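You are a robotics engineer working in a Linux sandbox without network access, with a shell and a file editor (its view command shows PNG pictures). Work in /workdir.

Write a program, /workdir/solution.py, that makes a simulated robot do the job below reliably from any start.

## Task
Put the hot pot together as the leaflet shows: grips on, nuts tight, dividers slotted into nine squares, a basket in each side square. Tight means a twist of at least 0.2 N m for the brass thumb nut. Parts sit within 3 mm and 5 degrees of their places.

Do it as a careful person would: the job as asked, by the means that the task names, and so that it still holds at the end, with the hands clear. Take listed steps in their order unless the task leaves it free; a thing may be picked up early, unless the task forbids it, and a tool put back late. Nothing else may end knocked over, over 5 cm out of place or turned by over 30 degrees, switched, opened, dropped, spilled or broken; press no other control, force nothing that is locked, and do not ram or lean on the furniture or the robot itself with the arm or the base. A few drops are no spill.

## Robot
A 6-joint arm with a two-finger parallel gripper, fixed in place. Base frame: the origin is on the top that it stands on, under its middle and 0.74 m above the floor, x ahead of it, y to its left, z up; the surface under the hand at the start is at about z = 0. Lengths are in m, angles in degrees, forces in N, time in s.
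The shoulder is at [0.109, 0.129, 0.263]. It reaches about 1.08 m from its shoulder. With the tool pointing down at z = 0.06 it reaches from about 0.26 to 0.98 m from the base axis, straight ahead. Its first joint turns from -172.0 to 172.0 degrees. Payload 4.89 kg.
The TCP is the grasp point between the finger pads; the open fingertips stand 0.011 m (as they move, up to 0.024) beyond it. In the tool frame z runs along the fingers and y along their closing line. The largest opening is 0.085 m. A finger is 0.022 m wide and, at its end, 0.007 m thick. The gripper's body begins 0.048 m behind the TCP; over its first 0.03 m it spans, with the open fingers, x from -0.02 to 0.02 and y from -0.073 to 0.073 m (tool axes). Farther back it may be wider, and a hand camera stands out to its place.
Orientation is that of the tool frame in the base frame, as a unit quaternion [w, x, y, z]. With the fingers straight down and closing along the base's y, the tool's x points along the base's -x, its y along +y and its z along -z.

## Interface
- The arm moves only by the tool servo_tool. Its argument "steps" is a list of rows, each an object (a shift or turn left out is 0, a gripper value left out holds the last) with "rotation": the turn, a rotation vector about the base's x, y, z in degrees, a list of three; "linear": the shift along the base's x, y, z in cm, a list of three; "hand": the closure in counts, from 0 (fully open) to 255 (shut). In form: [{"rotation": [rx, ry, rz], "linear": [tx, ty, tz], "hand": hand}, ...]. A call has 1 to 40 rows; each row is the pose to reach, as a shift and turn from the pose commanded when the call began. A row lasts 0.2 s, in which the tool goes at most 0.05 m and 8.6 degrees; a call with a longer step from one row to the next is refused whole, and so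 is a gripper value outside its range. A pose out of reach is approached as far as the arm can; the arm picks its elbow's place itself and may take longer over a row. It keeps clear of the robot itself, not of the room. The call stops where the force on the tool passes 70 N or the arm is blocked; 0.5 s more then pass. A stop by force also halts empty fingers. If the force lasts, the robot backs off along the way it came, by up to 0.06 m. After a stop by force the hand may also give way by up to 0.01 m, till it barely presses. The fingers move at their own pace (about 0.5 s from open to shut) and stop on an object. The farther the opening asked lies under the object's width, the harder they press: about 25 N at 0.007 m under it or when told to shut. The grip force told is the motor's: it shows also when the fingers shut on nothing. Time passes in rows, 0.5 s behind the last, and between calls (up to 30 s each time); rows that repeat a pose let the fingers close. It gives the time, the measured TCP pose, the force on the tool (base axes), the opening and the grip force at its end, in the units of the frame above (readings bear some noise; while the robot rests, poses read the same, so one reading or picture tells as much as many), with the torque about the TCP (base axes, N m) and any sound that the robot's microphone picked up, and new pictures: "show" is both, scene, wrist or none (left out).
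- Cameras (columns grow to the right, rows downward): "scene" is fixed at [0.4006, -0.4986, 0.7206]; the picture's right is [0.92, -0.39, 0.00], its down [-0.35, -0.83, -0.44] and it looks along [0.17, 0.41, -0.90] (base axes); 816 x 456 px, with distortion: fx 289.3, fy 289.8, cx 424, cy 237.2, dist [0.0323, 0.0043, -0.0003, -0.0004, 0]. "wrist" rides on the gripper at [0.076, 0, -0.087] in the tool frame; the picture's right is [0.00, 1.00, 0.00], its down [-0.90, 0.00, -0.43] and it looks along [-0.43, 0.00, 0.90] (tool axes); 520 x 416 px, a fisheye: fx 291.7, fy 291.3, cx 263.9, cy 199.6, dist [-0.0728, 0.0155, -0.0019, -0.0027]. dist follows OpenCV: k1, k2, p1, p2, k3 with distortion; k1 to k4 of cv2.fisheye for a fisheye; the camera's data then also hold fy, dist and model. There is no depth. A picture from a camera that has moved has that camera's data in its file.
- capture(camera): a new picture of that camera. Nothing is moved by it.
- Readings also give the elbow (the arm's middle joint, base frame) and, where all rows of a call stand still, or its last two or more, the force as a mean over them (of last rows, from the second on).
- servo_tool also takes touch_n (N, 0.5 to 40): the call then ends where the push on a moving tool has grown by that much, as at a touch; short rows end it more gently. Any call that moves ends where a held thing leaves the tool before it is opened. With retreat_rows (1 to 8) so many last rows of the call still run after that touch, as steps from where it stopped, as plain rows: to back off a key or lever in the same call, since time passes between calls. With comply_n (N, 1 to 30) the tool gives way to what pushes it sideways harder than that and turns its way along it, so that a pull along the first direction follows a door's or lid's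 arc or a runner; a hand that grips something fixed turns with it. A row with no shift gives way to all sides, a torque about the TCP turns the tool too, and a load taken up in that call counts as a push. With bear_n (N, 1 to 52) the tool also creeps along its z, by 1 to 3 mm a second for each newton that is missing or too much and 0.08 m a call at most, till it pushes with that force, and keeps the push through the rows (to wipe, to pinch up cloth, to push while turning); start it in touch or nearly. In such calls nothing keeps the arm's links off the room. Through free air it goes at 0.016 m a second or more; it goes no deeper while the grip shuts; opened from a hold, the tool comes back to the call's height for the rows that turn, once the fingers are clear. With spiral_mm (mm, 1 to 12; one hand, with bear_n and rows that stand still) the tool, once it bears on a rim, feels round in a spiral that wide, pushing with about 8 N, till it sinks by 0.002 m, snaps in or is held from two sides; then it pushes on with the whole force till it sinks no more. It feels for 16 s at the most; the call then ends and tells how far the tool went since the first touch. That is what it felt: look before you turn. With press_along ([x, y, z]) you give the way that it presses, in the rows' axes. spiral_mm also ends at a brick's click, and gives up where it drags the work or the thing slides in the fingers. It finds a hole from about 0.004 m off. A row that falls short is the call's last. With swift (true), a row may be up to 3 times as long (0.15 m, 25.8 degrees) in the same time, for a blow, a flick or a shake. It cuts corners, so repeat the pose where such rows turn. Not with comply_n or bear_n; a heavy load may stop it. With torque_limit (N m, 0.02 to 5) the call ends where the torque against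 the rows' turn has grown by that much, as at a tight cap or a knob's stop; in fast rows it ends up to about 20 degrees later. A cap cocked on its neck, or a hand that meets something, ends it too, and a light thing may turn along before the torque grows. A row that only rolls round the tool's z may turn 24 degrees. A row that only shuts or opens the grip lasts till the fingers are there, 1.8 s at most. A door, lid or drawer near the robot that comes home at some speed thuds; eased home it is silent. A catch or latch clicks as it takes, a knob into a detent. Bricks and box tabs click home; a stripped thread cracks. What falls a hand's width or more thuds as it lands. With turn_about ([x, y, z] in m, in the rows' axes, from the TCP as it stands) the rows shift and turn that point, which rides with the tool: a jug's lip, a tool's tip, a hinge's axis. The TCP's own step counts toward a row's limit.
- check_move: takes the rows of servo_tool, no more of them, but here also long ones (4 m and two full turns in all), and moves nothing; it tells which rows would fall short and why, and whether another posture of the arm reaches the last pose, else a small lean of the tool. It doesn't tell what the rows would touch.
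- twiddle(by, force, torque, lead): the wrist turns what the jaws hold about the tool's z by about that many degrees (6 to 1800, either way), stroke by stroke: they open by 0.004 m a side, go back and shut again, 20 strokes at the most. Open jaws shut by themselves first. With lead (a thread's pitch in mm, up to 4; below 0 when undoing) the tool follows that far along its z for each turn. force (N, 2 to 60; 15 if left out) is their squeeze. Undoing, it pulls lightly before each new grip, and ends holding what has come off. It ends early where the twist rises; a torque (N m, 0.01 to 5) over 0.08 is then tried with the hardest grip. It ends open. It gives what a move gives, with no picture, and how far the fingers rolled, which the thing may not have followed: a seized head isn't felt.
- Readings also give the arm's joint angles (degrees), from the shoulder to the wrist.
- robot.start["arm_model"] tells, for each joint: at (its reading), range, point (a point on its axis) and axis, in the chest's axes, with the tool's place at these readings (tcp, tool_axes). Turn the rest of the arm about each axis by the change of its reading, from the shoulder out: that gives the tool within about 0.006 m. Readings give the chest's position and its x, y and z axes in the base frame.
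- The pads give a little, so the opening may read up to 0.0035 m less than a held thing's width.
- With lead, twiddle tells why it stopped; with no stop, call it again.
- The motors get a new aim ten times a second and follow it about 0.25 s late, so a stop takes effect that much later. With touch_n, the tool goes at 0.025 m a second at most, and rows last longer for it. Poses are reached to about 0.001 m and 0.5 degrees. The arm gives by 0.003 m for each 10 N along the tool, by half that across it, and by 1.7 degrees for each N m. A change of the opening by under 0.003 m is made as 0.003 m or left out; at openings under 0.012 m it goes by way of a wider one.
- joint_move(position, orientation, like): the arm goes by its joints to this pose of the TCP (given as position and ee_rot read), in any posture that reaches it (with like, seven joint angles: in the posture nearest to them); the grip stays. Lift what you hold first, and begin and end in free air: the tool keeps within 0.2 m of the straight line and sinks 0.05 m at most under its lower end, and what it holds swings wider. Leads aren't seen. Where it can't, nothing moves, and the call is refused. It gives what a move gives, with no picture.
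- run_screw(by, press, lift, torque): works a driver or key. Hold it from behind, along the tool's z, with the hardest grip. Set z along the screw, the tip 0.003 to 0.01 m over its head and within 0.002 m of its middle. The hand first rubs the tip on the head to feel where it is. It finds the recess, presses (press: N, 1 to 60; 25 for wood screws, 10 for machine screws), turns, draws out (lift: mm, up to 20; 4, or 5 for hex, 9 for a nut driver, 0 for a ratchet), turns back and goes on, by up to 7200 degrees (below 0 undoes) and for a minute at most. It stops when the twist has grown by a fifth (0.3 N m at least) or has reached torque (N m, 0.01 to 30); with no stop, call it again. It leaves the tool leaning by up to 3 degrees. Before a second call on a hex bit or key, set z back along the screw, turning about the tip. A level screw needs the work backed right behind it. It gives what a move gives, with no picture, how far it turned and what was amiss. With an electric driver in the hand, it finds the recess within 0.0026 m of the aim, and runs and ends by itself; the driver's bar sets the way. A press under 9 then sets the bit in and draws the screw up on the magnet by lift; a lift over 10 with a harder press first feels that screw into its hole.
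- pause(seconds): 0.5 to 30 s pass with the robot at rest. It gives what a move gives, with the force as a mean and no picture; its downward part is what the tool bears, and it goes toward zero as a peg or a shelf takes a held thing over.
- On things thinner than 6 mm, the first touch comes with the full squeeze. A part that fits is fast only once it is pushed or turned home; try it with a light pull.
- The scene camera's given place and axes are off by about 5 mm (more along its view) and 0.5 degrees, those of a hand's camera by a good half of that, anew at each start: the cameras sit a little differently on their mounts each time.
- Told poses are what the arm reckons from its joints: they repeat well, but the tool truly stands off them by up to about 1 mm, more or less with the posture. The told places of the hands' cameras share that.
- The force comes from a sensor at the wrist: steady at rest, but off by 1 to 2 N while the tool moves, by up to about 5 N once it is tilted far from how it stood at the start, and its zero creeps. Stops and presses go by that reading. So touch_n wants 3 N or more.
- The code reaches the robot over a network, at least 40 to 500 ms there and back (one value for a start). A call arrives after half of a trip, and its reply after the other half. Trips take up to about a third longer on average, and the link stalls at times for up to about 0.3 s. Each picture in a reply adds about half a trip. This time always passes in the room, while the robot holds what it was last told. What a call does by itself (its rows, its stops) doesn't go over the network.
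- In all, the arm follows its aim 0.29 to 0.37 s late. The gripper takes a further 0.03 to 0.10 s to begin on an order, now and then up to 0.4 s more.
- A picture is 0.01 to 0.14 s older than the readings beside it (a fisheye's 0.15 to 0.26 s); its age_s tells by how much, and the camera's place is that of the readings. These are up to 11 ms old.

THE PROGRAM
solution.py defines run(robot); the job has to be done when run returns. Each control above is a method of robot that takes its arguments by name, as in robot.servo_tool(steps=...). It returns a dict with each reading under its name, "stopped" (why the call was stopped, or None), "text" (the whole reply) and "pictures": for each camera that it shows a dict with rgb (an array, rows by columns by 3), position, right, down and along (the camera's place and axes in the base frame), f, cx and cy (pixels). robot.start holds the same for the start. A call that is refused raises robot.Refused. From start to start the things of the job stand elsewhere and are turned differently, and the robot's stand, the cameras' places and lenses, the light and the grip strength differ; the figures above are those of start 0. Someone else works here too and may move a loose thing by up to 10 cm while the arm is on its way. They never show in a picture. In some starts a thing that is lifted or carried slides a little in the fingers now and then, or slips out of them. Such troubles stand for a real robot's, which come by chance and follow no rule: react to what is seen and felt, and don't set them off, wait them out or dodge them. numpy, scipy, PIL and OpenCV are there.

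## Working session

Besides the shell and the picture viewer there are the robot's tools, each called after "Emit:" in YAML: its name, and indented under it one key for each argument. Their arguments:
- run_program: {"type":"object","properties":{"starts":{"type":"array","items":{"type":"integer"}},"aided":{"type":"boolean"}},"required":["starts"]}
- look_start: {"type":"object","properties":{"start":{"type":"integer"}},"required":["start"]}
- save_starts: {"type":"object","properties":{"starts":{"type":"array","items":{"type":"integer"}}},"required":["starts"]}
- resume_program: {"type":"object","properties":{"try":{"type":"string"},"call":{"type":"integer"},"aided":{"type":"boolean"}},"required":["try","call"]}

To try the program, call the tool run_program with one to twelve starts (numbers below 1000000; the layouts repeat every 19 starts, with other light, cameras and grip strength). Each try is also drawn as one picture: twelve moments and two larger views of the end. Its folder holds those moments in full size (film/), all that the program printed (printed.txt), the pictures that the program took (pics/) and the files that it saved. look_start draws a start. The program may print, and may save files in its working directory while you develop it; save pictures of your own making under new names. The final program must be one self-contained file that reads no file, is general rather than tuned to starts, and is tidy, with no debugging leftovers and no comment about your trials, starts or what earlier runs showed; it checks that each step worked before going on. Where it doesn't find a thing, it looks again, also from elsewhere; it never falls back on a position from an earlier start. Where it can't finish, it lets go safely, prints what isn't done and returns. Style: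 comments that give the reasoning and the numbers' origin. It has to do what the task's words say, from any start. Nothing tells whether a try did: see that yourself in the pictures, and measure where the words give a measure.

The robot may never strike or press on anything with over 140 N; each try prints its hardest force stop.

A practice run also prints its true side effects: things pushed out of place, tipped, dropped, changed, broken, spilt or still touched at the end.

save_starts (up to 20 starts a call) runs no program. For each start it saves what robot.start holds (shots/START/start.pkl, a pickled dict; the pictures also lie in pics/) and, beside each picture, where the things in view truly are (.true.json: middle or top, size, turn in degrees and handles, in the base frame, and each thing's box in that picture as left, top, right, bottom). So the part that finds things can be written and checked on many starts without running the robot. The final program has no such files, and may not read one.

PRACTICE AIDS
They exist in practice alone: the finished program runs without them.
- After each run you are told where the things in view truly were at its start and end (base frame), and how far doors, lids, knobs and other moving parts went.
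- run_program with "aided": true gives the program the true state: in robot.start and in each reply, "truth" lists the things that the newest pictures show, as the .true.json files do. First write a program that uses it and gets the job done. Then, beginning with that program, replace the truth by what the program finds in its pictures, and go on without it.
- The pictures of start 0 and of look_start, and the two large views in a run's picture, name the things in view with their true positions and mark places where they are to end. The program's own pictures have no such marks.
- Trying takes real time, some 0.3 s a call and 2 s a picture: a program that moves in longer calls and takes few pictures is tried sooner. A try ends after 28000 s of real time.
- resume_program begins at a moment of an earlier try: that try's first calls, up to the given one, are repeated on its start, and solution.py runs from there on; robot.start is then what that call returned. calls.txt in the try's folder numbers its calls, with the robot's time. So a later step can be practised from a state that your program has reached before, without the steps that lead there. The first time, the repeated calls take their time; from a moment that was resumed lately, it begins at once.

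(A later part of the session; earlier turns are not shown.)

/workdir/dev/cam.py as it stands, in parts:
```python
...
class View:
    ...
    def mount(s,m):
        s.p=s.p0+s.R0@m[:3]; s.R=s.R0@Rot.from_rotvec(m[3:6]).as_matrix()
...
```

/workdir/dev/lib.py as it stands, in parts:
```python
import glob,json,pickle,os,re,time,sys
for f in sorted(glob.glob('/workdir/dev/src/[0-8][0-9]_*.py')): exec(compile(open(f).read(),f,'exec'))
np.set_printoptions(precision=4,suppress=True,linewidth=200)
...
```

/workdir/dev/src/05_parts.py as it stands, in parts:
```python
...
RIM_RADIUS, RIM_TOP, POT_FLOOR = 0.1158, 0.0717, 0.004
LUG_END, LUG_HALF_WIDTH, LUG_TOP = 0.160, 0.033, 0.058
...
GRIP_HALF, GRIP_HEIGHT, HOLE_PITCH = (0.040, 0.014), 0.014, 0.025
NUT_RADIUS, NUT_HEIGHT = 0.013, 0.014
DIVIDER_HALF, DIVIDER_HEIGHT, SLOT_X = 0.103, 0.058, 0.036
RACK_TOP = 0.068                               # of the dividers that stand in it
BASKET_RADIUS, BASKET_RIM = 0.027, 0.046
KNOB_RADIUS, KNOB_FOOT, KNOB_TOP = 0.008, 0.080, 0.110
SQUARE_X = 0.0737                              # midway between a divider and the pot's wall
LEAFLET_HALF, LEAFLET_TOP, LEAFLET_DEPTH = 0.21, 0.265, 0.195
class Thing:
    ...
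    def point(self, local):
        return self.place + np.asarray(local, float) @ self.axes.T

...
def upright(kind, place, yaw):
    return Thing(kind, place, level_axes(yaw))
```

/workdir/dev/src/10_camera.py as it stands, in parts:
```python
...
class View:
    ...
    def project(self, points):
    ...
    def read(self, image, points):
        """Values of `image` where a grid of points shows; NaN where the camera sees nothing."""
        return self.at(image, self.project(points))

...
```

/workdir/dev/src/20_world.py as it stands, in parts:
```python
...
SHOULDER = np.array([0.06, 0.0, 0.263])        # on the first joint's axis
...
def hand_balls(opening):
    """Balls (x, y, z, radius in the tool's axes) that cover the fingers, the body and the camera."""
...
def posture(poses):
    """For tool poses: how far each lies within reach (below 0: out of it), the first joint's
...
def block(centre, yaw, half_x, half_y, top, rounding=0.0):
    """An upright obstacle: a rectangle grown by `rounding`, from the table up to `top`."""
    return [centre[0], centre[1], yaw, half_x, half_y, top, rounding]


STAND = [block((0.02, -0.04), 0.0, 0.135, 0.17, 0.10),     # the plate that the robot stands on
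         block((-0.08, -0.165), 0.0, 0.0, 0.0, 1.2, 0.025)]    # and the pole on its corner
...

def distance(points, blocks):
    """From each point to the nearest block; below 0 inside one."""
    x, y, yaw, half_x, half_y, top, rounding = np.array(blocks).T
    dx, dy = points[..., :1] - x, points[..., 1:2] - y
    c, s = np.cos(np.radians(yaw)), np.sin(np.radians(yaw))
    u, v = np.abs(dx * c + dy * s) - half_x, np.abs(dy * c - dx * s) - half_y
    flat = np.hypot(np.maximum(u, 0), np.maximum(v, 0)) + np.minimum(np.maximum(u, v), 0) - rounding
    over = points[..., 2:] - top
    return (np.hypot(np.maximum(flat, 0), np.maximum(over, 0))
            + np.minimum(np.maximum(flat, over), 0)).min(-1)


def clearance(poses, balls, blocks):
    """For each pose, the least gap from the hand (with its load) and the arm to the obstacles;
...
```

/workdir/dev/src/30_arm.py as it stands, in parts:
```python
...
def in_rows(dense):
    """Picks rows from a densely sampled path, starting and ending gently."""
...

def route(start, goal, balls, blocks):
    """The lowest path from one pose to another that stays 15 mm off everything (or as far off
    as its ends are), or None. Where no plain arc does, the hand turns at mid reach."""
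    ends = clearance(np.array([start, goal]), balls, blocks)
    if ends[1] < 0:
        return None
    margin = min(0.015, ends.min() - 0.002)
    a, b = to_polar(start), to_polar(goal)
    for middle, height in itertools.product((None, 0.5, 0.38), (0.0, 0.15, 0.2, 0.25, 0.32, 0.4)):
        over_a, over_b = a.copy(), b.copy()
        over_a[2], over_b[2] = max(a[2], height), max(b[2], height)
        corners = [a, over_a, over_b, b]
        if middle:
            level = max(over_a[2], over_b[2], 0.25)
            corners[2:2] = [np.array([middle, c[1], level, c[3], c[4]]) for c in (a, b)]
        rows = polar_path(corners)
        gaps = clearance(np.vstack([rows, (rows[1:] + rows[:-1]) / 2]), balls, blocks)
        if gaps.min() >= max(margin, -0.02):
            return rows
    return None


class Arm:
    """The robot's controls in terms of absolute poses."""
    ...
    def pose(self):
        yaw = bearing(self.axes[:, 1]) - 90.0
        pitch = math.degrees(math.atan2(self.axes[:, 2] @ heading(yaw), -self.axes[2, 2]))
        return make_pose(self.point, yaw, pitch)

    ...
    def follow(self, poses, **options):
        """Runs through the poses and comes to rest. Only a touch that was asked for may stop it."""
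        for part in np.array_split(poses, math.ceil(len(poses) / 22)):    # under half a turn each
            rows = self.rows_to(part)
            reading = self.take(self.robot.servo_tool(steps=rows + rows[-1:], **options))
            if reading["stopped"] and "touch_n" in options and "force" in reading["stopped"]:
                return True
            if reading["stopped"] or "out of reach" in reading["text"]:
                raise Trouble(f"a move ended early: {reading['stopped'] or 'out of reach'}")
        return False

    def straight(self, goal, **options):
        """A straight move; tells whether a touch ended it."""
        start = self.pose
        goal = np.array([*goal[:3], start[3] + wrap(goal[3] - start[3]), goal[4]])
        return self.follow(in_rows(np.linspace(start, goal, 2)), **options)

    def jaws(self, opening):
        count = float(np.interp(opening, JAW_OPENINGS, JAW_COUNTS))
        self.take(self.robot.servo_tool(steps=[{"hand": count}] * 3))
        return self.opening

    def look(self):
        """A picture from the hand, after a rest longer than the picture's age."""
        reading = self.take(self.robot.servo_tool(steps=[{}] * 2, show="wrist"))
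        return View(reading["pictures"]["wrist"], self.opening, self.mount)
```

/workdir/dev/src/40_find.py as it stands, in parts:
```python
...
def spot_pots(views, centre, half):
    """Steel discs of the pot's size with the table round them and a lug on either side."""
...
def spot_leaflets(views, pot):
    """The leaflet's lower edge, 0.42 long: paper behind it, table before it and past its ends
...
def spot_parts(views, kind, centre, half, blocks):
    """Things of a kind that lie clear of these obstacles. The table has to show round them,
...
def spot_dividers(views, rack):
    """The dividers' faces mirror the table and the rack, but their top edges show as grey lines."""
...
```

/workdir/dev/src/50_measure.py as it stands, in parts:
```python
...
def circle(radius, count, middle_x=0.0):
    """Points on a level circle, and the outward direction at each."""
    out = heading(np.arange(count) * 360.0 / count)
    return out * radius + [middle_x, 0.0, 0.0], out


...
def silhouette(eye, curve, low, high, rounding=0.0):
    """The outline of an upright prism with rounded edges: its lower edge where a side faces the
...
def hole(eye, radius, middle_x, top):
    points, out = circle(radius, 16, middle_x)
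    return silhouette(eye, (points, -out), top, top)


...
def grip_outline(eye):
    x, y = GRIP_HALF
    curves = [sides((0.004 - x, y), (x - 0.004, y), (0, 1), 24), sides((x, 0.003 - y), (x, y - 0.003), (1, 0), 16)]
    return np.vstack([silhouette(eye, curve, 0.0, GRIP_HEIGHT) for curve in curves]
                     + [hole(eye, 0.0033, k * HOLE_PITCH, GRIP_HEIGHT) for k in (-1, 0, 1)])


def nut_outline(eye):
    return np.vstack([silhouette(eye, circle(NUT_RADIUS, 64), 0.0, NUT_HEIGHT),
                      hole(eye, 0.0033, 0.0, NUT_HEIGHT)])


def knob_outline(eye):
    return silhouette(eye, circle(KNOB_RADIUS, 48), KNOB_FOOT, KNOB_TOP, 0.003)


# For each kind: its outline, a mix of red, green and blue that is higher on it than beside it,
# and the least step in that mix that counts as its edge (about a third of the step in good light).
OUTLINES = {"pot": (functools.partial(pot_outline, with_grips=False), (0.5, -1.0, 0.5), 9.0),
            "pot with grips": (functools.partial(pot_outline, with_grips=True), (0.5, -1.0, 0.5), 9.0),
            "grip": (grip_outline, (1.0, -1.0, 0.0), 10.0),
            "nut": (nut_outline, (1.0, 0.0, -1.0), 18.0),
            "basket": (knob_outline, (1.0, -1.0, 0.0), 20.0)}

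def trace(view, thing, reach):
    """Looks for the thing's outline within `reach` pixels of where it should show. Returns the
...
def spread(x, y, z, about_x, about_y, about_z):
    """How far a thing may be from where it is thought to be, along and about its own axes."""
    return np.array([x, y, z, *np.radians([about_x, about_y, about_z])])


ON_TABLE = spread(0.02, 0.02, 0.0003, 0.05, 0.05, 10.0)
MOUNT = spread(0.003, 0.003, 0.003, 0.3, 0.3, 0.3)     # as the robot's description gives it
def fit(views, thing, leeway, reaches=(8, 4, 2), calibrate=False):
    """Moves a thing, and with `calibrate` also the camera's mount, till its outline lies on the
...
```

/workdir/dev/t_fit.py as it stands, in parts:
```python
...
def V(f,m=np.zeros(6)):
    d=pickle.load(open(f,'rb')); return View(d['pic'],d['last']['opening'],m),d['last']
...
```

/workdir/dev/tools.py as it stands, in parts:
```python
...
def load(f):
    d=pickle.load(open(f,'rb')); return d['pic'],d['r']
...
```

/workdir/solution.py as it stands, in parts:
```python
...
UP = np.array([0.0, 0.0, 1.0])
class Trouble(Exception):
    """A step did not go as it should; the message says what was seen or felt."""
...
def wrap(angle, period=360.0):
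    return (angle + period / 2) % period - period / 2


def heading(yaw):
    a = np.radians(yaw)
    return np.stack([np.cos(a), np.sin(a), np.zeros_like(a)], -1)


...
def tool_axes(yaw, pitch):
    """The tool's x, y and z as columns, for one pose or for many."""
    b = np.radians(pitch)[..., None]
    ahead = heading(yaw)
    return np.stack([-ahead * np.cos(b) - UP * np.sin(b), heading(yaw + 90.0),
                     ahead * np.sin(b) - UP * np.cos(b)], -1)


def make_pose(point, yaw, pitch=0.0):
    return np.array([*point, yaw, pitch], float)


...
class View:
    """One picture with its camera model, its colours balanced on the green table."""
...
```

View /workdir/v/a.png

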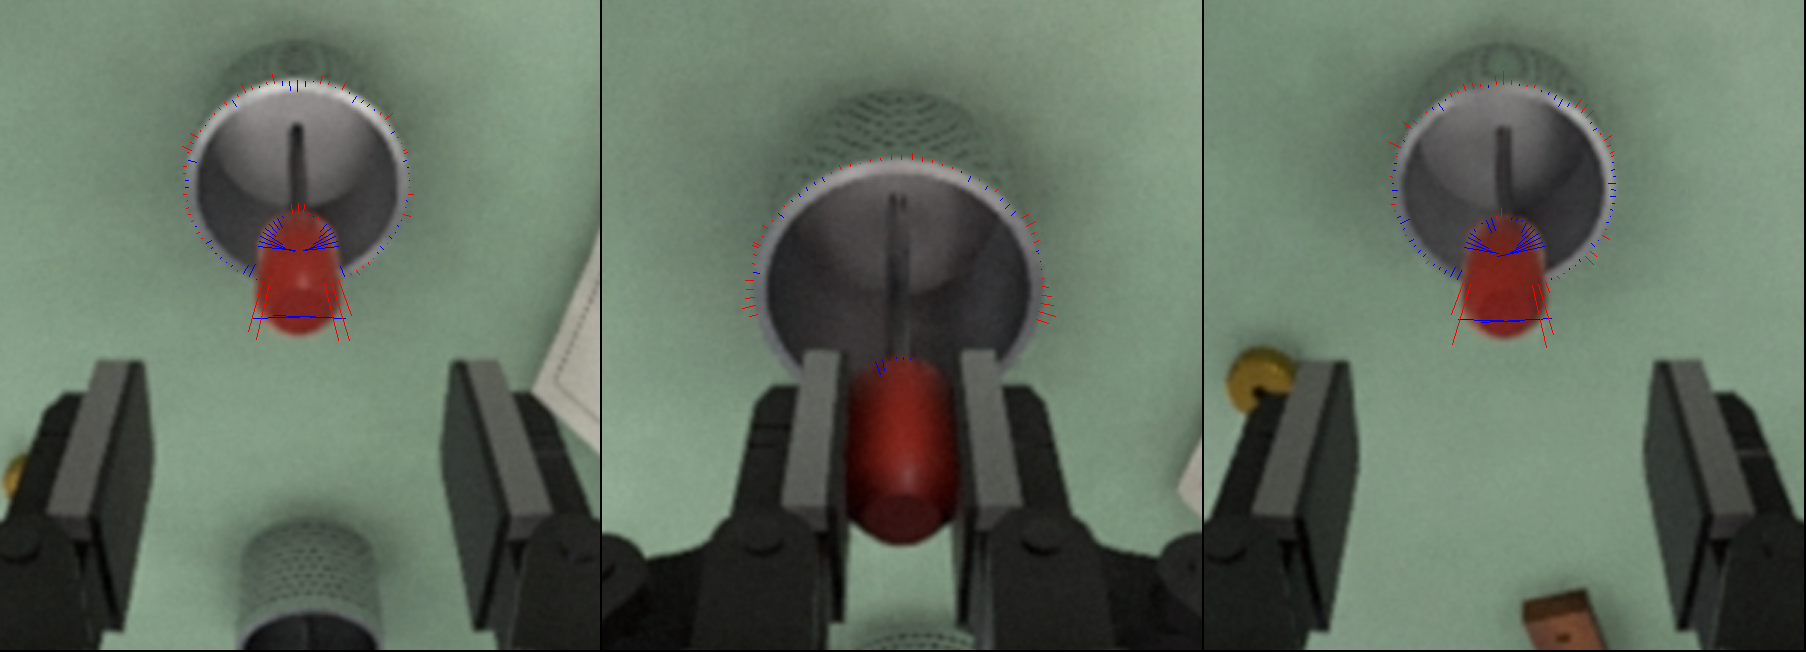

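```bash
cd /workdir; cat > dev/t_shape2.py <<'E'
exec(open('/workdir/dev/t_fit.py').read().split("if __name__")[0])
m=np.r_[np.array([-0.5154,-2.612,-2.3468])*1e-3,np.radians([-0.1473,-0.009,0.0786])]
def bundle(kind,make,P0,mix,least,places,files,maxd):
    vs=[V(f,m)[0] for f in files]; n=len(P0); x=np.r_[P0,np.ravel(places)*1e3]
    for reach in (4,2,2):
        obs=[]
        for j in range(len(places)):
            t=upright(kind,(*x[n+2*j:n+2*j+2]*1e-3,0),0)
            for v in vs:
                if np.linalg.norm(v.place-t.place)>maxd: continue
                OUTLINES[kind]=(make(x[:n]*1e-3),mix,least); allp=make(x[:n]*1e-3)(v.place-t.place)[:,0]
                p,e,nn,_=trace(v,t,reach)
                if len(p)>25: obs.append((j,v,np.array([np.linalg.norm(allp-q,axis=1).argmin() for q in p]),e,nn,v.place-t.place))
        def res(x): return np.concatenate([((v.project(make(x[:n]*1e-3)(eye)[i,0]+np.r_[x[n+2*j:n+2*j+2]*1e-3,0])-e)*nn).sum(1) for j,v,i,e,nn,eye in obs])
        x=least_squares(res,x,loss='cauchy',f_scale=.4).x
    print(kind,len(obs),x[:n].round(2),x[n:].round(1),np.median(abs(res(x)))*1.48)
def two(eye,R,low,high,r0,r1,count):
    c=circle(R,count); facing=((eye-c[0])*c[1]).sum(1)>0
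    return np.where(facing[:,None,None],silhouette(eye,c,low,high,r0),silhouette(eye,c,low,high,r1))
G=lambda p:sorted(glob.glob(p))
files=G('runs/003_start3/*.pkl')+G('runs/004_start3/*.pkl')+G('runs/005_start3/*.pkl')+G('runs/006_start3/*.pkl')+['runs/009_start3/b0_before.pkl']
files=[f for f in files if pickle.load(open(f,'rb'))['pic']['model']=='fisheye']
B=[(.4027,-.712),(.2245,-.7698),(.0595,-.721),(.47,-.879)]
bundle('basket',lambda P:(lambda eye:np.vstack([silhouette(eye,circle(P[0],48),P[1],P[2],P[3]),silhouette(eye,circle(P[4],96),P[5]-.0012,P[5]+.0012,0.0012)])),[8,80,110,5,28.2,45],(1,-1,0),10,B,files,0.3)
files=[f for f in files if '006' not in f]+['runs/006_start3/n_before.pkl']
bundle('nut',lambda P:(lambda eye:np.vstack([silhouette(eye,circle(P[0],64),P[1],P[2],P[3]),hole(eye,P[4],0,P[2])])),[12.7,0,14,3,3],(1,0,-1),14,[(.1789,-.8808),(.358,-.873)],files,0.33)
E
python3 dev/t_shape2.py
```

```text
basket 42 [  7.55  79.09 111.17   6.05  26.85  50.25] [ 402.7 -712.2  224.7 -769.6   59.5 -720.8  470.3 -878.4] 0.5961968840838756
nut 7 [12.54  4.38 14.41  1.18  3.04] [ 178.6 -880.1  358.9 -872.7] 0.5338362063044478
```

```bash
cd /workdir; python3 - <<'E'
def sub(f,*pairs):
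    s=open('dev/src/'+f).read()
    for a,b in zip(pairs[::2],pairs[1::2]):
        assert a in s,(f,a); s=s.replace(a,b)
    open('dev/src/'+f,'w').write(s)
sub('05_parts.py','BASKET_RADIUS, BASKET_RIM = 0.027, 0.046','BASKET_RADIUS, BASKET_RIM = 0.027, 0.0514',
 'KNOB_RADIUS, KNOB_FOOT, KNOB_TOP = 0.008, 0.080, 0.110','KNOB_RADIUS, KNOB_FOOT, KNOB_TOP = 0.0076, 0.079, 0.111',
 'NUT_RADIUS, NUT_HEIGHT = 0.013, 0.014','NUT_RADIUS, NUT_COLLAR, NUT_HEIGHT = 0.0125, 0.004, 0.014')
sub('50_measure.py','hole(eye, 0.0033, k * HOLE_PITCH, GRIP_HEIGHT) for k','hole(eye, 0.0032 if k else 0.0036, k * HOLE_PITCH, GRIP_HEIGHT) for k',
 '''circle(NUT_RADIUS, 64), 0.0, NUT_HEIGHT),
                      hole(eye, 0.0033, 0.0, NUT_HEIGHT)])''','''circle(NUT_RADIUS, 64), NUT_COLLAR, NUT_HEIGHT, 0.001),
                      hole(eye, 0.003, 0.0, NUT_HEIGHT)])''',
 '''def knob_outline(eye):
    return silhouette(eye, circle(KNOB_RADIUS, 48), KNOB_FOOT, KNOB_TOP, 0.003)
''','''def knob_outline(eye):
    return silhouette(eye, circle(KNOB_RADIUS, 36), KNOB_FOOT, KNOB_TOP, 0.006)


def basket_outline(eye):
    rim = silhouette(eye, circle(BASKET_RADIUS, 96), BASKET_RIM - 0.0024, BASKET_RIM, 0.0012)
    return np.vstack([knob_outline(eye), rim])
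''','''(1.0, -1.0, 0.0), 10.0),
            "nut": (nut_outline, (1.0, 0.0, -1.0), 18.0),
            "basket": (knob_outline, (1.0, -1.0, 0.0), 20.0)}''','''(1.0, -1.0, 0.0), 8.0),
            "nut": (nut_outline, (1.0, 0.0, -1.0), 14.0),
            "basket": (basket_outline, (1.0, -1.0, 0.0), 10.0),
            "knob": (knob_outline, (1.0, -1.0, 0.0), 15.0)}''',
 'ON_TABLE = spread(0.02, 0.02, 0.0003, 0.05, 0.05, 10.0)','ON_TABLE = spread(0.02, 0.02, 0.0001, 0.005, 0.005, 10.0)')
sub('30_arm.py','def route(start, goal, balls, blocks):','def route(start, goal, balls, blocks, lowest):',
 '''    """The lowest path from one pose to another that stays 15 mm off everything (or as far off
    as its ends are), or None. Where no plain arc does, the hand turns at mid reach."""''',
 '''    """Rows that go up to at least `lowest`, across and down, 15 mm off everything (or as far off
    as the ends are); or None. Where no plain arc will do, the hand turns at mid reach."""''',
 '''    for middle, height in itertools.product((None, 0.5, 0.38), (0.0, 0.15, 0.2, 0.25, 0.32, 0.4)):
''','''    for middle, height in itertools.product((None, 0.55, 0.42), lowest + np.array([0.0, 0.05, 0.12, 0.2])):
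''',
 '''        for part in np.array_split(poses, math.ceil(len(poses) / 22)):    # under half a turn each
''','''        most = 22 if np.ptp(poses[:, 3]) > 90 else 39      # a call stays under half a turn
        for part in np.array_split(poses, math.ceil(len(poses) / most)):
''',
 '''    def straight(self, goal, **options):
        """A straight move; tells whether a touch ended it."""
        start = self.pose
        goal = np.array([*goal[:3], start[3] + wrap(goal[3] - start[3]), goal[4]])
        return self.follow(in_rows(np.linspace(start, goal, 2)), **options)
''','''    def offset_to(self, goal):
        offset = goal - self.pose
        offset[3] = wrap(offset[3])
        return offset

    def straight(self, goal):
        self.follow(in_rows(np.array([self.pose, self.pose + self.offset_to(goal)])))

    def settle_on(self, goal):
        """Long moves end up to 1 mm and 0.5 degrees off; short ones take most of that away."""
        for _ in range(4):
            offset = self.offset_to(goal)
            if np.abs(offset[:3]).max() < 0.00025 and np.abs(offset[3:]).max() < 0.15:
                break
            self.straight(goal)

    def feel(self, goal, force, **options):
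        """A slow straight move (2 mm a row, as a stop takes effect 0.3 s late) that ends at a
        touch; tells whether it did."""
        offset = self.offset_to(goal)
        count = min(39, math.ceil(np.linalg.norm(offset[:3]) / 0.002))
        return self.follow(self.pose + np.linspace(0, offset, count + 1)[1:], touch_n=force, **options)
''')
s=open('dev/src/20_world.py').read()
s=s.replace('''def distance(points, blocks):''','''def blocks_of(thing):
    place, yaw = thing.place, thing.yaw
    if thing.kind == "leaflet":
        # A tent, as a stair of blocks, and the room's wall, which may stand right behind it.
        steps = [(0.165 * k / 10, LEAFLET_TOP * (k + 1) / 10) for k in range(10)]
        return ([block(thing.point([(front + LEAFLET_DEPTH) / 2, 0, 0]), yaw, (LEAFLET_DEPTH - front) / 2,
                       LEAFLET_HALF + 0.01, top) for front, top in steps]
                + [block(thing.point([LEAFLET_DEPTH + 0.5, 0, 0]), yaw, 0.5, 2.0, 3.0)])
    shapes = {"pot": [(0.0, 0.0, RIM_TOP, RIM_RADIUS), (LUG_END, GRIP_HALF[0], 0.086, 0.0)],
              "rack": [(0.0, 0.0, RACK_TOP, 0.125)],
              "divider": [(DIVIDER_HALF, 0.001, RACK_TOP, 0.0)],
              "grip": [(*GRIP_HALF, GRIP_HEIGHT, 0.0)],
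              "nut": [(0.0, 0.0, NUT_HEIGHT, NUT_RADIUS)],
              "basket": [(0.0, 0.0, BASKET_RIM, BASKET_RADIUS), (0.0, 0.0, KNOB_TOP + place[2], KNOB_RADIUS)]}
    return [block(place, yaw, *shape) for shape in shapes[thing.kind.split()[0]]]


def load_balls(held):
    """Balls that cover a held thing, whose place and axes are given in the tool's."""
    local = {"grip": [(x, 0.0, 0.014, 0.015) for x in (-0.028, 0.0, 0.028)],
             "nut": [(0.0, 0.0, 0.013, 0.014)],
             "basket": [(0.0, 0.0, 0.026, 0.032)],
             "divider": [(x, 0.0, 0.015, 0.016) for x in np.linspace(-0.09, 0.09, 7)]}[held.kind]
    return np.array([[*held.point(ball[:3]), ball[3]] for ball in local])


def distance(points, blocks):''')
open('dev/src/20_world.py','w').write(s)
E
cat > dev/src/60_cell.py <<'E'
# ---------------------------------------------------------------------------------- the bench

CAMERA = np.array([0.076, 0.0, -0.087])        # the hand camera in the tool's axes
OVER_ALL = 0.40                                # a TCP height that clears even the leaflet
OVER_PARTS = KNOB_TOP + 0.02                   # what travels lower may meet a basket that was moved
LOOSE_KINDS = ("grip", "nut", "basket")


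def apart(a, b):
    return math.hypot(a[0] - b[0], a[1] - b[1])


class Bench:
    """What is known of the things on the table, and moving and looking among them."""

    def __init__(self, robot):
        self.robot = robot
        self.arm = Arm(robot)
        self.pot = self.leaflet = self.rack = None
        self.parts = []            # grips, nuts and baskets that lie on the table
        self.in_pot = []           # baskets
        self.held = None           # in the tool's axes

    def blocks(self, but=()):
        things = [self.pot, self.leaflet, self.rack, *self.parts, *self.in_pot]
        return [b for thing in things if thing and thing not in but for b in blocks_of(thing)]

    def balls(self):
        hand = hand_balls(self.arm.opening)
        return np.vstack([hand, load_balls(self.held)]) if self.held else hand

    def way(self, start, goal, balls):
        hang = max((balls[:, 3] - balls[:, :3] @ tool_axes(pose[3], pose[4])[2]).max() for pose in (start, goal))
        return route(start, goal, balls, self.blocks(), OVER_PARTS + hang)

    def travel(self, goals):
        """Goes to the first of these poses that the arm can get to; returns its index."""
        goals = np.array(goals)
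        balls = self.balls()
        for index in np.flatnonzero(clearance(goals, balls, self.blocks()) > 0.002):
            rows = self.way(self.arm.pose, goals[index], balls)
            if rows is not None:
                self.arm.follow(rows)
                return index
        raise Trouble("the arm has no free way there")

    def look_at(self, target, away, yaws=None, tilts=(0, 15, 30, 45)):
        """A picture of a point from `away`, as steeply as the arm can get, with little turning."""
        now = self.arm.pose[3]
        if yaws is None:
            yaws = now + np.array([0, 30, -30, 60, -60, 90, -90, 120, -120, 150, -150, 180])
        goals = []
        for tilt, yaw in itertools.product(tilts, yaws):
            # The camera looks 25 degrees ahead of the fingers, which hide the picture's lower
            # half; so the target is put 10 degrees above the picture's middle.
            pitch = tilt - 15.0
            sight = heading(yaw) * math.sin(math.radians(tilt)) - UP * math.cos(math.radians(tilt))
            goals.append(make_pose(target - away * sight - tool_axes(yaw, pitch) @ CAMERA, yaw, pitch))
        self.travel(goals)
        return self.arm.look()

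    def look_round(self, point):
        """Four pictures from above a point, which show the table to about 0.55 m round it."""
        swing = posture(make_pose(point, 0.0)[None])[1][0]
        views = []
        for turn in (-135, -45, 45, 135):
            self.travel([make_pose(point, swing + turn)])
            views.append(self.arm.look())
        return views

    def survey(self):
        """Finds the pot, the leaflet and the parts, and the true mount of the hand camera."""
        self.arm.straight(make_pose([*self.arm.point[:2], OVER_ALL], *self.arm.pose[3:]))
        self.arm.jaws(0.085)
        views = self.find_pot()
        for _, place, yaw in spot_leaflets(views, self.pot.place)[:1]:
            self.leaflet = upright("leaflet", place, yaw)

        # Pictures from two heights, four ways round and off to the sides tell the camera's shift
        # on its mount from its turn. The rough one's 3 mm would miss the 0.6 mm play of the holes.
        swing = posture(self.arm.pose[None])[1][0]
        for turn, tilt in ((135, 0), (45, 20), (-45, 0), (-135, 20)):
            yaws = swing + turn + np.array([0, 20, -20])
            views.append(self.look_at(self.pot.point([0, 0, 0.06]), 0.26, yaws, (tilt, 0)))
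        self.pot, share, self.arm.mount = fit(views, self.pot, ON_TABLE, (12, 6, 3, 2), calibrate=True)
        note('calib', self.pot, share, self.arm.mount[:3] * 1e3, np.degrees(self.arm.mount[3:]), self.leaflet)  #DBG
        if share < 0.45:
            raise Trouble("the pot's outline does not fit the pictures")
        self.update_parts(views[:4], self.pot.place, 0.62)

    def find_pot(self):
        """A pot in plain sight scores over 0.5, other things under 0.45. The arm only moves over
        a sure one, or else over the best ones that it saw from where it started."""
        room = (SHOULDER, 0.9)
        found = spot_pots([View(self.robot.capture(camera="scene")["pictures"]["scene"])], *room)
        if not found or found[0][0] < 0.55:
            found = sorted(found + spot_pots(self.look_round(self.arm.point), *room), key=lambda f: -f[0])
        for _, place, _ in found[:4]:
            views = self.look_round(place + OVER_ALL * UP)
            for score, place, yaw in spot_pots(views, place, 0.35)[:1]:
                note('pot', score, found[0][0])  #DBG
                if score > 0.5:
                    self.pot = upright("pot", place, yaw)
                    return views
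        raise Trouble("the pot was not found")

    def update_parts(self, views, centre, half):
        """Takes over what these pictures show within `half` of a point, and forgets things that
        they ought to show there but do not."""
        def in_sight(thing):
            top = thing.point([0, 0, PATCHES[thing.kind][1]])[None, None]
            return apart(thing.place, centre) < half - 0.01 and any(
                np.isfinite(view.read(view.rgb[..., 0], top)).all() for view in views)

        fixed = [b for thing in (self.pot, self.leaflet) if thing for b in blocks_of(thing)]
        if not self.rack or apart(self.rack.place, centre) < half:
            for _, place, _ in spot_parts(views, "rack", centre, half, fixed)[:1]:
                self.rack = upright("rack", place, 0.0)
        if self.rack:
            fixed.append(block(self.rack.place, 0.0, 0.0, 0.0, RACK_TOP, 0.1))
        for kind in LOOSE_KINDS:
            found = spot_parts(views, kind, centre, half, fixed)
            note('spot', kind, [(round(s, 2), *p[:2].round(3).tolist(), int(y)) for s, p, y in found])  #DBG
            seen = [upright(kind, place, yaw) for _, place, yaw in found]
            self.parts = seen + [part for part in self.parts if part.kind != kind or not (
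                in_sight(part) or any(apart(part.place, other.place) < 0.025 for other in seen))]
        note('rack', self.rack)  #DBG

    def search(self, found):
        """Looks over the table round the pot, piece by piece, till `found()` holds."""
        for radius, turn in itertools.product((0.3, 0.5), range(0, 360, 45)):
            if found():
                return
            spot = self.pot.point(radius * heading(turn + 45 * radius))
            if distance(spot, STAND + (blocks_of(self.leaflet) if self.leaflet else [])) < 0.03:
                continue
            try:
                self.update_parts([self.look_at(spot, 0.38)], spot, 0.25)
            except Trouble:
                continue           # out of the arm's reach; the other pieces overlap it
        if not found():
            raise Trouble("it is nowhere to be seen on the table")


E
cat > dev/src/dbg.py <<'E'

_LOG = open('log.txt', 'w')
_ROBOT = {'n': 0, 'clock': 0}
def _fmt(x):
    if isinstance(x, Thing):
        return f"{x.kind}[{x.place[0]*1e3:.1f},{x.place[1]*1e3:.1f},{x.place[2]*1e3:.1f} yaw {x.yaw:.2f} tilt {np.degrees(x.axes[2,0]):.1f},{np.degrees(x.axes[2,1]):.1f}]"
    if isinstance(x, (float, np.floating)): return f"{x:.4g}"
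    if isinstance(x, np.ndarray): return np.array2string(x, precision=4 if np.abs(x).max(initial=0) < 1.5 else 2, suppress_small=True, max_line_width=300)
    if isinstance(x, (list, tuple)): return '(' + ' '.join(_fmt(y) for y in x) + ')'
    return str(x)
def note(*a):
    _LOG.write(f"[{_ROBOT['n']} {_ROBOT['clock']}] " + ' '.join(_fmt(x) for x in a) + '\n'); _LOG.flush()
class _Spy:
    def __init__(s, r): s._r = r; s.start = r.start; s.Refused = r.Refused; s.calls = []
    def __getattr__(s, name):
        f = getattr(s._r, name)
        def g(**kw):
            r = f(**kw); _ROBOT['n'] += 1; _ROBOT['clock'] = r.get('clock', _ROBOT['clock'])
            s.calls.append((_ROBOT['n'], name, kw, {k: ({c: {a: b for a, b in p.items() if a != 'rgb'} for c, p in v.items()} if k == 'pictures' else v) for k, v in r.items()}))
            if r.get('stopped'): note('  STOP', name, r['stopped'], r.get('position'), r.get('ft_force'), r.get('opening'))
            snd = [l for l in r['text'].split('\n') if 'sound' in l or 'heard' in l]
            if snd: note('  SOUND', snd)
            return r
        return g
_run = run
def run(robot):
    import pickle, time
    spy = _Spy(robot); t = time.process_time()
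    try: _run(spy)
    finally:
        note('cpu', time.process_time() - t); pickle.dump(spy.calls, open('calls.pkl', 'wb'))
E
cat > dev/build.sh <<'E'
#!/bin/bash
# build.sh [final | test-file]
cd /workdir
if [ "$1" = final ]; then cat dev/src/[0-9][0-9]_*.py | grep -v '#DBG' > solution.py
elif [ -n "$1" ]; then cat dev/src/[0-8][0-9]_*.py dev/src/$1 dev/src/dbg.py > solution.py
else cat dev/src/[0-9][0-9]_*.py dev/src/dbg.py > solution.py; fi
python3 -m py_compile solution.py && wc -l solution.py
E
chmod +x dev/build.sh
cat > dev/src/t2.py <<'E'
def run(robot):
    b = Bench(robot)
    b.survey()
    v = b.look_at(b.rack.place + 0.06 * UP, 0.26)
    ds = spot_dividers([v], b.rack.place)
    note('dividers', [(s, p[:2], y) for s, p, y in ds])
    s, p, y = ds[0]
    mid = np.mean([d[1] for d in ds], 0)
    v = b.look_at(mid + 0.06 * UP, 0.24, [y, y + 180])
    ds = spot_dividers([v], mid)
    note('dividers', [(s, p[:2], y) for s, p, y in ds])
E
dev/build.sh t2.py
```

```text
898 solution.py
```

Emit:
run_program:
  starts: [39,42,45,50,53,54,56]

```text
start 39: the program ran to its end; ended at 72 s after 25 calls; force stops 0; side effects: none; picture: runs/012_start39/film.png
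truly, at the start (base frame, m): 
truly, at the end (base frame, m):

start 42: the program ran to its end; ended at 69 s after 24 calls; force stops 0; side effects: none; picture: runs/012_start42/film.png
truly, at the start (base frame, m): 
truly, at the end (base frame, m):

start 45: the program crashed; ended at 27 s after 11 calls; force stops 0; side effects: none; picture: runs/012_start45/film.png
truly, at the start (base frame, m): hot pot middle [0.269, 0.568, 0.042], turned 19.0 degrees; divider middle [0.337, 0.202, 0.039], turned -156.0 degrees; divider middle [0.321, 0.239, 0.039], turned -156.0 degrees; divider middle [0.304, 0.276, 0.039], turned -156.0 degrees; divider middle [0.288, 0.312, 0.039], turned -156.0 degrees; dipping basket middle [0.195, 0.868, 0.055], turned -129.0 degrees; dipping basket middle [0.314, 0.803, 0.055], turned 118.0 degrees; dipping basket middle [0.214, 0.774, 0.055], turned 93.0 degrees; dipping basket middle [0.297, 0.95, 0.055], turned 38.0 degrees; wooden grip middle [0.032, 0.87, 0.007], turned -113.0 degrees; wooden grip middle [0.056, 0.982, 0.007], turned 168.0 degrees; brass thumb nut middle [-0.057, 0.833, 0.007], turned 29.0 degrees; brass thumb nut middle [0.114, 0.803, 0.007], turned -71.0 degrees; leaflet middle [-0.063, 0.545, 0.133], turned 96.0 degrees
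truly, at the end (base frame, m): hot pot middle [0.269, 0.568, 0.042], turned 19.0 degrees; divider middle [0.337, 0.202, 0.039], turned -156.0 degrees; divider middle [0.321, 0.239, 0.039], turned -156.0 degrees; divider middle [0.304, 0.276, 0.039], turned -156.0 degrees; divider middle [0.288, 0.312, 0.039], turned -156.0 degrees; dipping basket middle [0.195, 0.868, 0.055], turned -129.0 degrees; dipping basket middle [0.314, 0.803, 0.055], turned 118.0 degrees; dipping basket middle [0.214, 0.774, 0.055], turned 93.0 degrees; dipping basket middle [0.297, 0.95, 0.055], turned 38.0 degrees; wooden grip middle [0.032, 0.87, 0.007], turned -113.0 degrees; wooden grip middle [0.056, 0.982, 0.007], turned 168.0 degrees; brass thumb nut middle [-0.057, 0.833, 0.007], turned 29.0 degrees; brass thumb nut middle [0.114, 0.803, 0.007], turned -71.0 degrees; leaflet middle [-0.063, 0.545, 0.133], turned 96.0 degrees
Traceback (most recent call last):
  File "solution.py", line 896, in run
    try: _run(spy)
         ~~~~^^^^^
  File "solution.py", line 859, in run
    b.survey()
    ~~~~~~~~^^
  File "solution.py", line 796, in survey
    views.append(self.look_at(self.pot.point([0, 0, 0.06]), 0.26, yaws, (tilt, 0)))
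                 ~~~~~~~~~~~~^^^^^^^^^^^^^^^^^^^^^^^^^^^^^^^^^^^^^^^^^^^^^^^^^^^^^
  File "solution.py", line 771, in look_at
    self.travel(goals)
    ~~~~~~~~~~~^^^^^^^
  File "solution.py", line 757, in travel
    raise Trouble("the arm has no free way there")
<run_path>.Trouble: the arm has no free way there

start 50: the program ran to its end; ended at 99 s after 34 calls; force stops 0; side effects: none; picture: runs/012_start50/film.png
truly, at the start (base frame, m): 
truly, at the end (base frame, m):

start 53: the program crashed; ended at 4 s after 3 calls; force stops 0; side effects: none; picture: runs/012_start53/film.png
truly, at the start (base frame, m): 
truly, at the end (base frame, m): 
Traceback (most recent call last):
  File "solution.py", line 896, in run
    try: _run(spy)
         ~~~~^^^^^
  File "solution.py", line 859, in run
    b.survey()
    ~~~~~~~~^^
  File "solution.py", line 787, in survey
    views = self.find_pot()
  File "solution.py", line 811, in find_pot
    views = self.look_round(place + OVER_ALL * UP)
  File "solution.py", line 779, in look_round
    self.travel([make_pose(point, swing + turn)])
    ~~~~~~~~~~~^^^^^^^^^^^^^^^^^^^^^^^^^^^^^^^^^^
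  File "solution.py", line 757, in travel
    raise Trouble("the arm has no free way there")
<run_path>.Trouble: the arm has no free way there

start 54: the program ran to its end; ended at 95 s after 32 calls; force stops 0; side effects: none; picture: runs/012_start54/film.png
truly, at the start (base frame, m): hot pot middle [0.204, 0.557, 0.042], turned -170.0 degrees; divider middle [0.295, 0.946, 0.039], turned -3.0 degrees; divider middle [0.293, 0.906, 0.039], turned -3.0 degrees; divider middle [0.291, 0.866, 0.039], turned -3.0 degrees; divider middle [0.29, 0.826, 0.039], turned -3.0 degrees; dipping basket middle [0.308, 0.072, 0.055], turned -171.0 degrees; dipping basket middle [0.126, 0.346, 0.055], turned 104.0 degrees; dipping basket middle [0.442, 0.437, 0.055], turned -107.0 degrees; dipping basket middle [0.233, 0.259, 0.055], turned -6.0 degrees; wooden grip middle [0.468, 0.115, 0.007], turned -124.0 degrees; wooden grip middle [0.326, 0.322, 0.007], turned 41.0 degrees; brass thumb nut middle [0.398, 0.345, 0.007], turned -118.0 degrees; brass thumb nut middle [0.291, 0.18, 0.007], turned -177.0 degrees; leaflet middle [0.614, 0.539, 0.133], turned -91.0 degrees
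truly, at the end (base frame, m): hot pot middle [0.204, 0.557, 0.042], turned -170.0 degrees; divider middle [0.295, 0.946, 0.039], turned -3.0 degrees; divider middle [0.293, 0.906, 0.039], turned -3.0 degrees; divider middle [0.291, 0.866, 0.039], turned -3.0 degrees; divider middle [0.29, 0.826, 0.039], turned -3.0 degrees; dipping basket middle [0.308, 0.072, 0.055], turned -171.0 degrees; dipping basket middle [0.442, 0.437, 0.055], turned -107.0 degrees; wooden grip middle [0.468, 0.115, 0.007], turned -124.0 degrees; wooden grip middle [0.326, 0.322, 0.007], turned 41.0 degrees; brass thumb nut middle [0.398, 0.345, 0.007], turned -118.0 degrees; divider rack middle [0.292, 0.886, 0.014], turned -93.0 degrees

start 56: the program ran to its end; ended at 64 s after 24 calls; force stops 0; side effects: none; picture: runs/012_start56/film.png
truly, at the start (base frame, m): 
truly, at the end (base frame, m):
```

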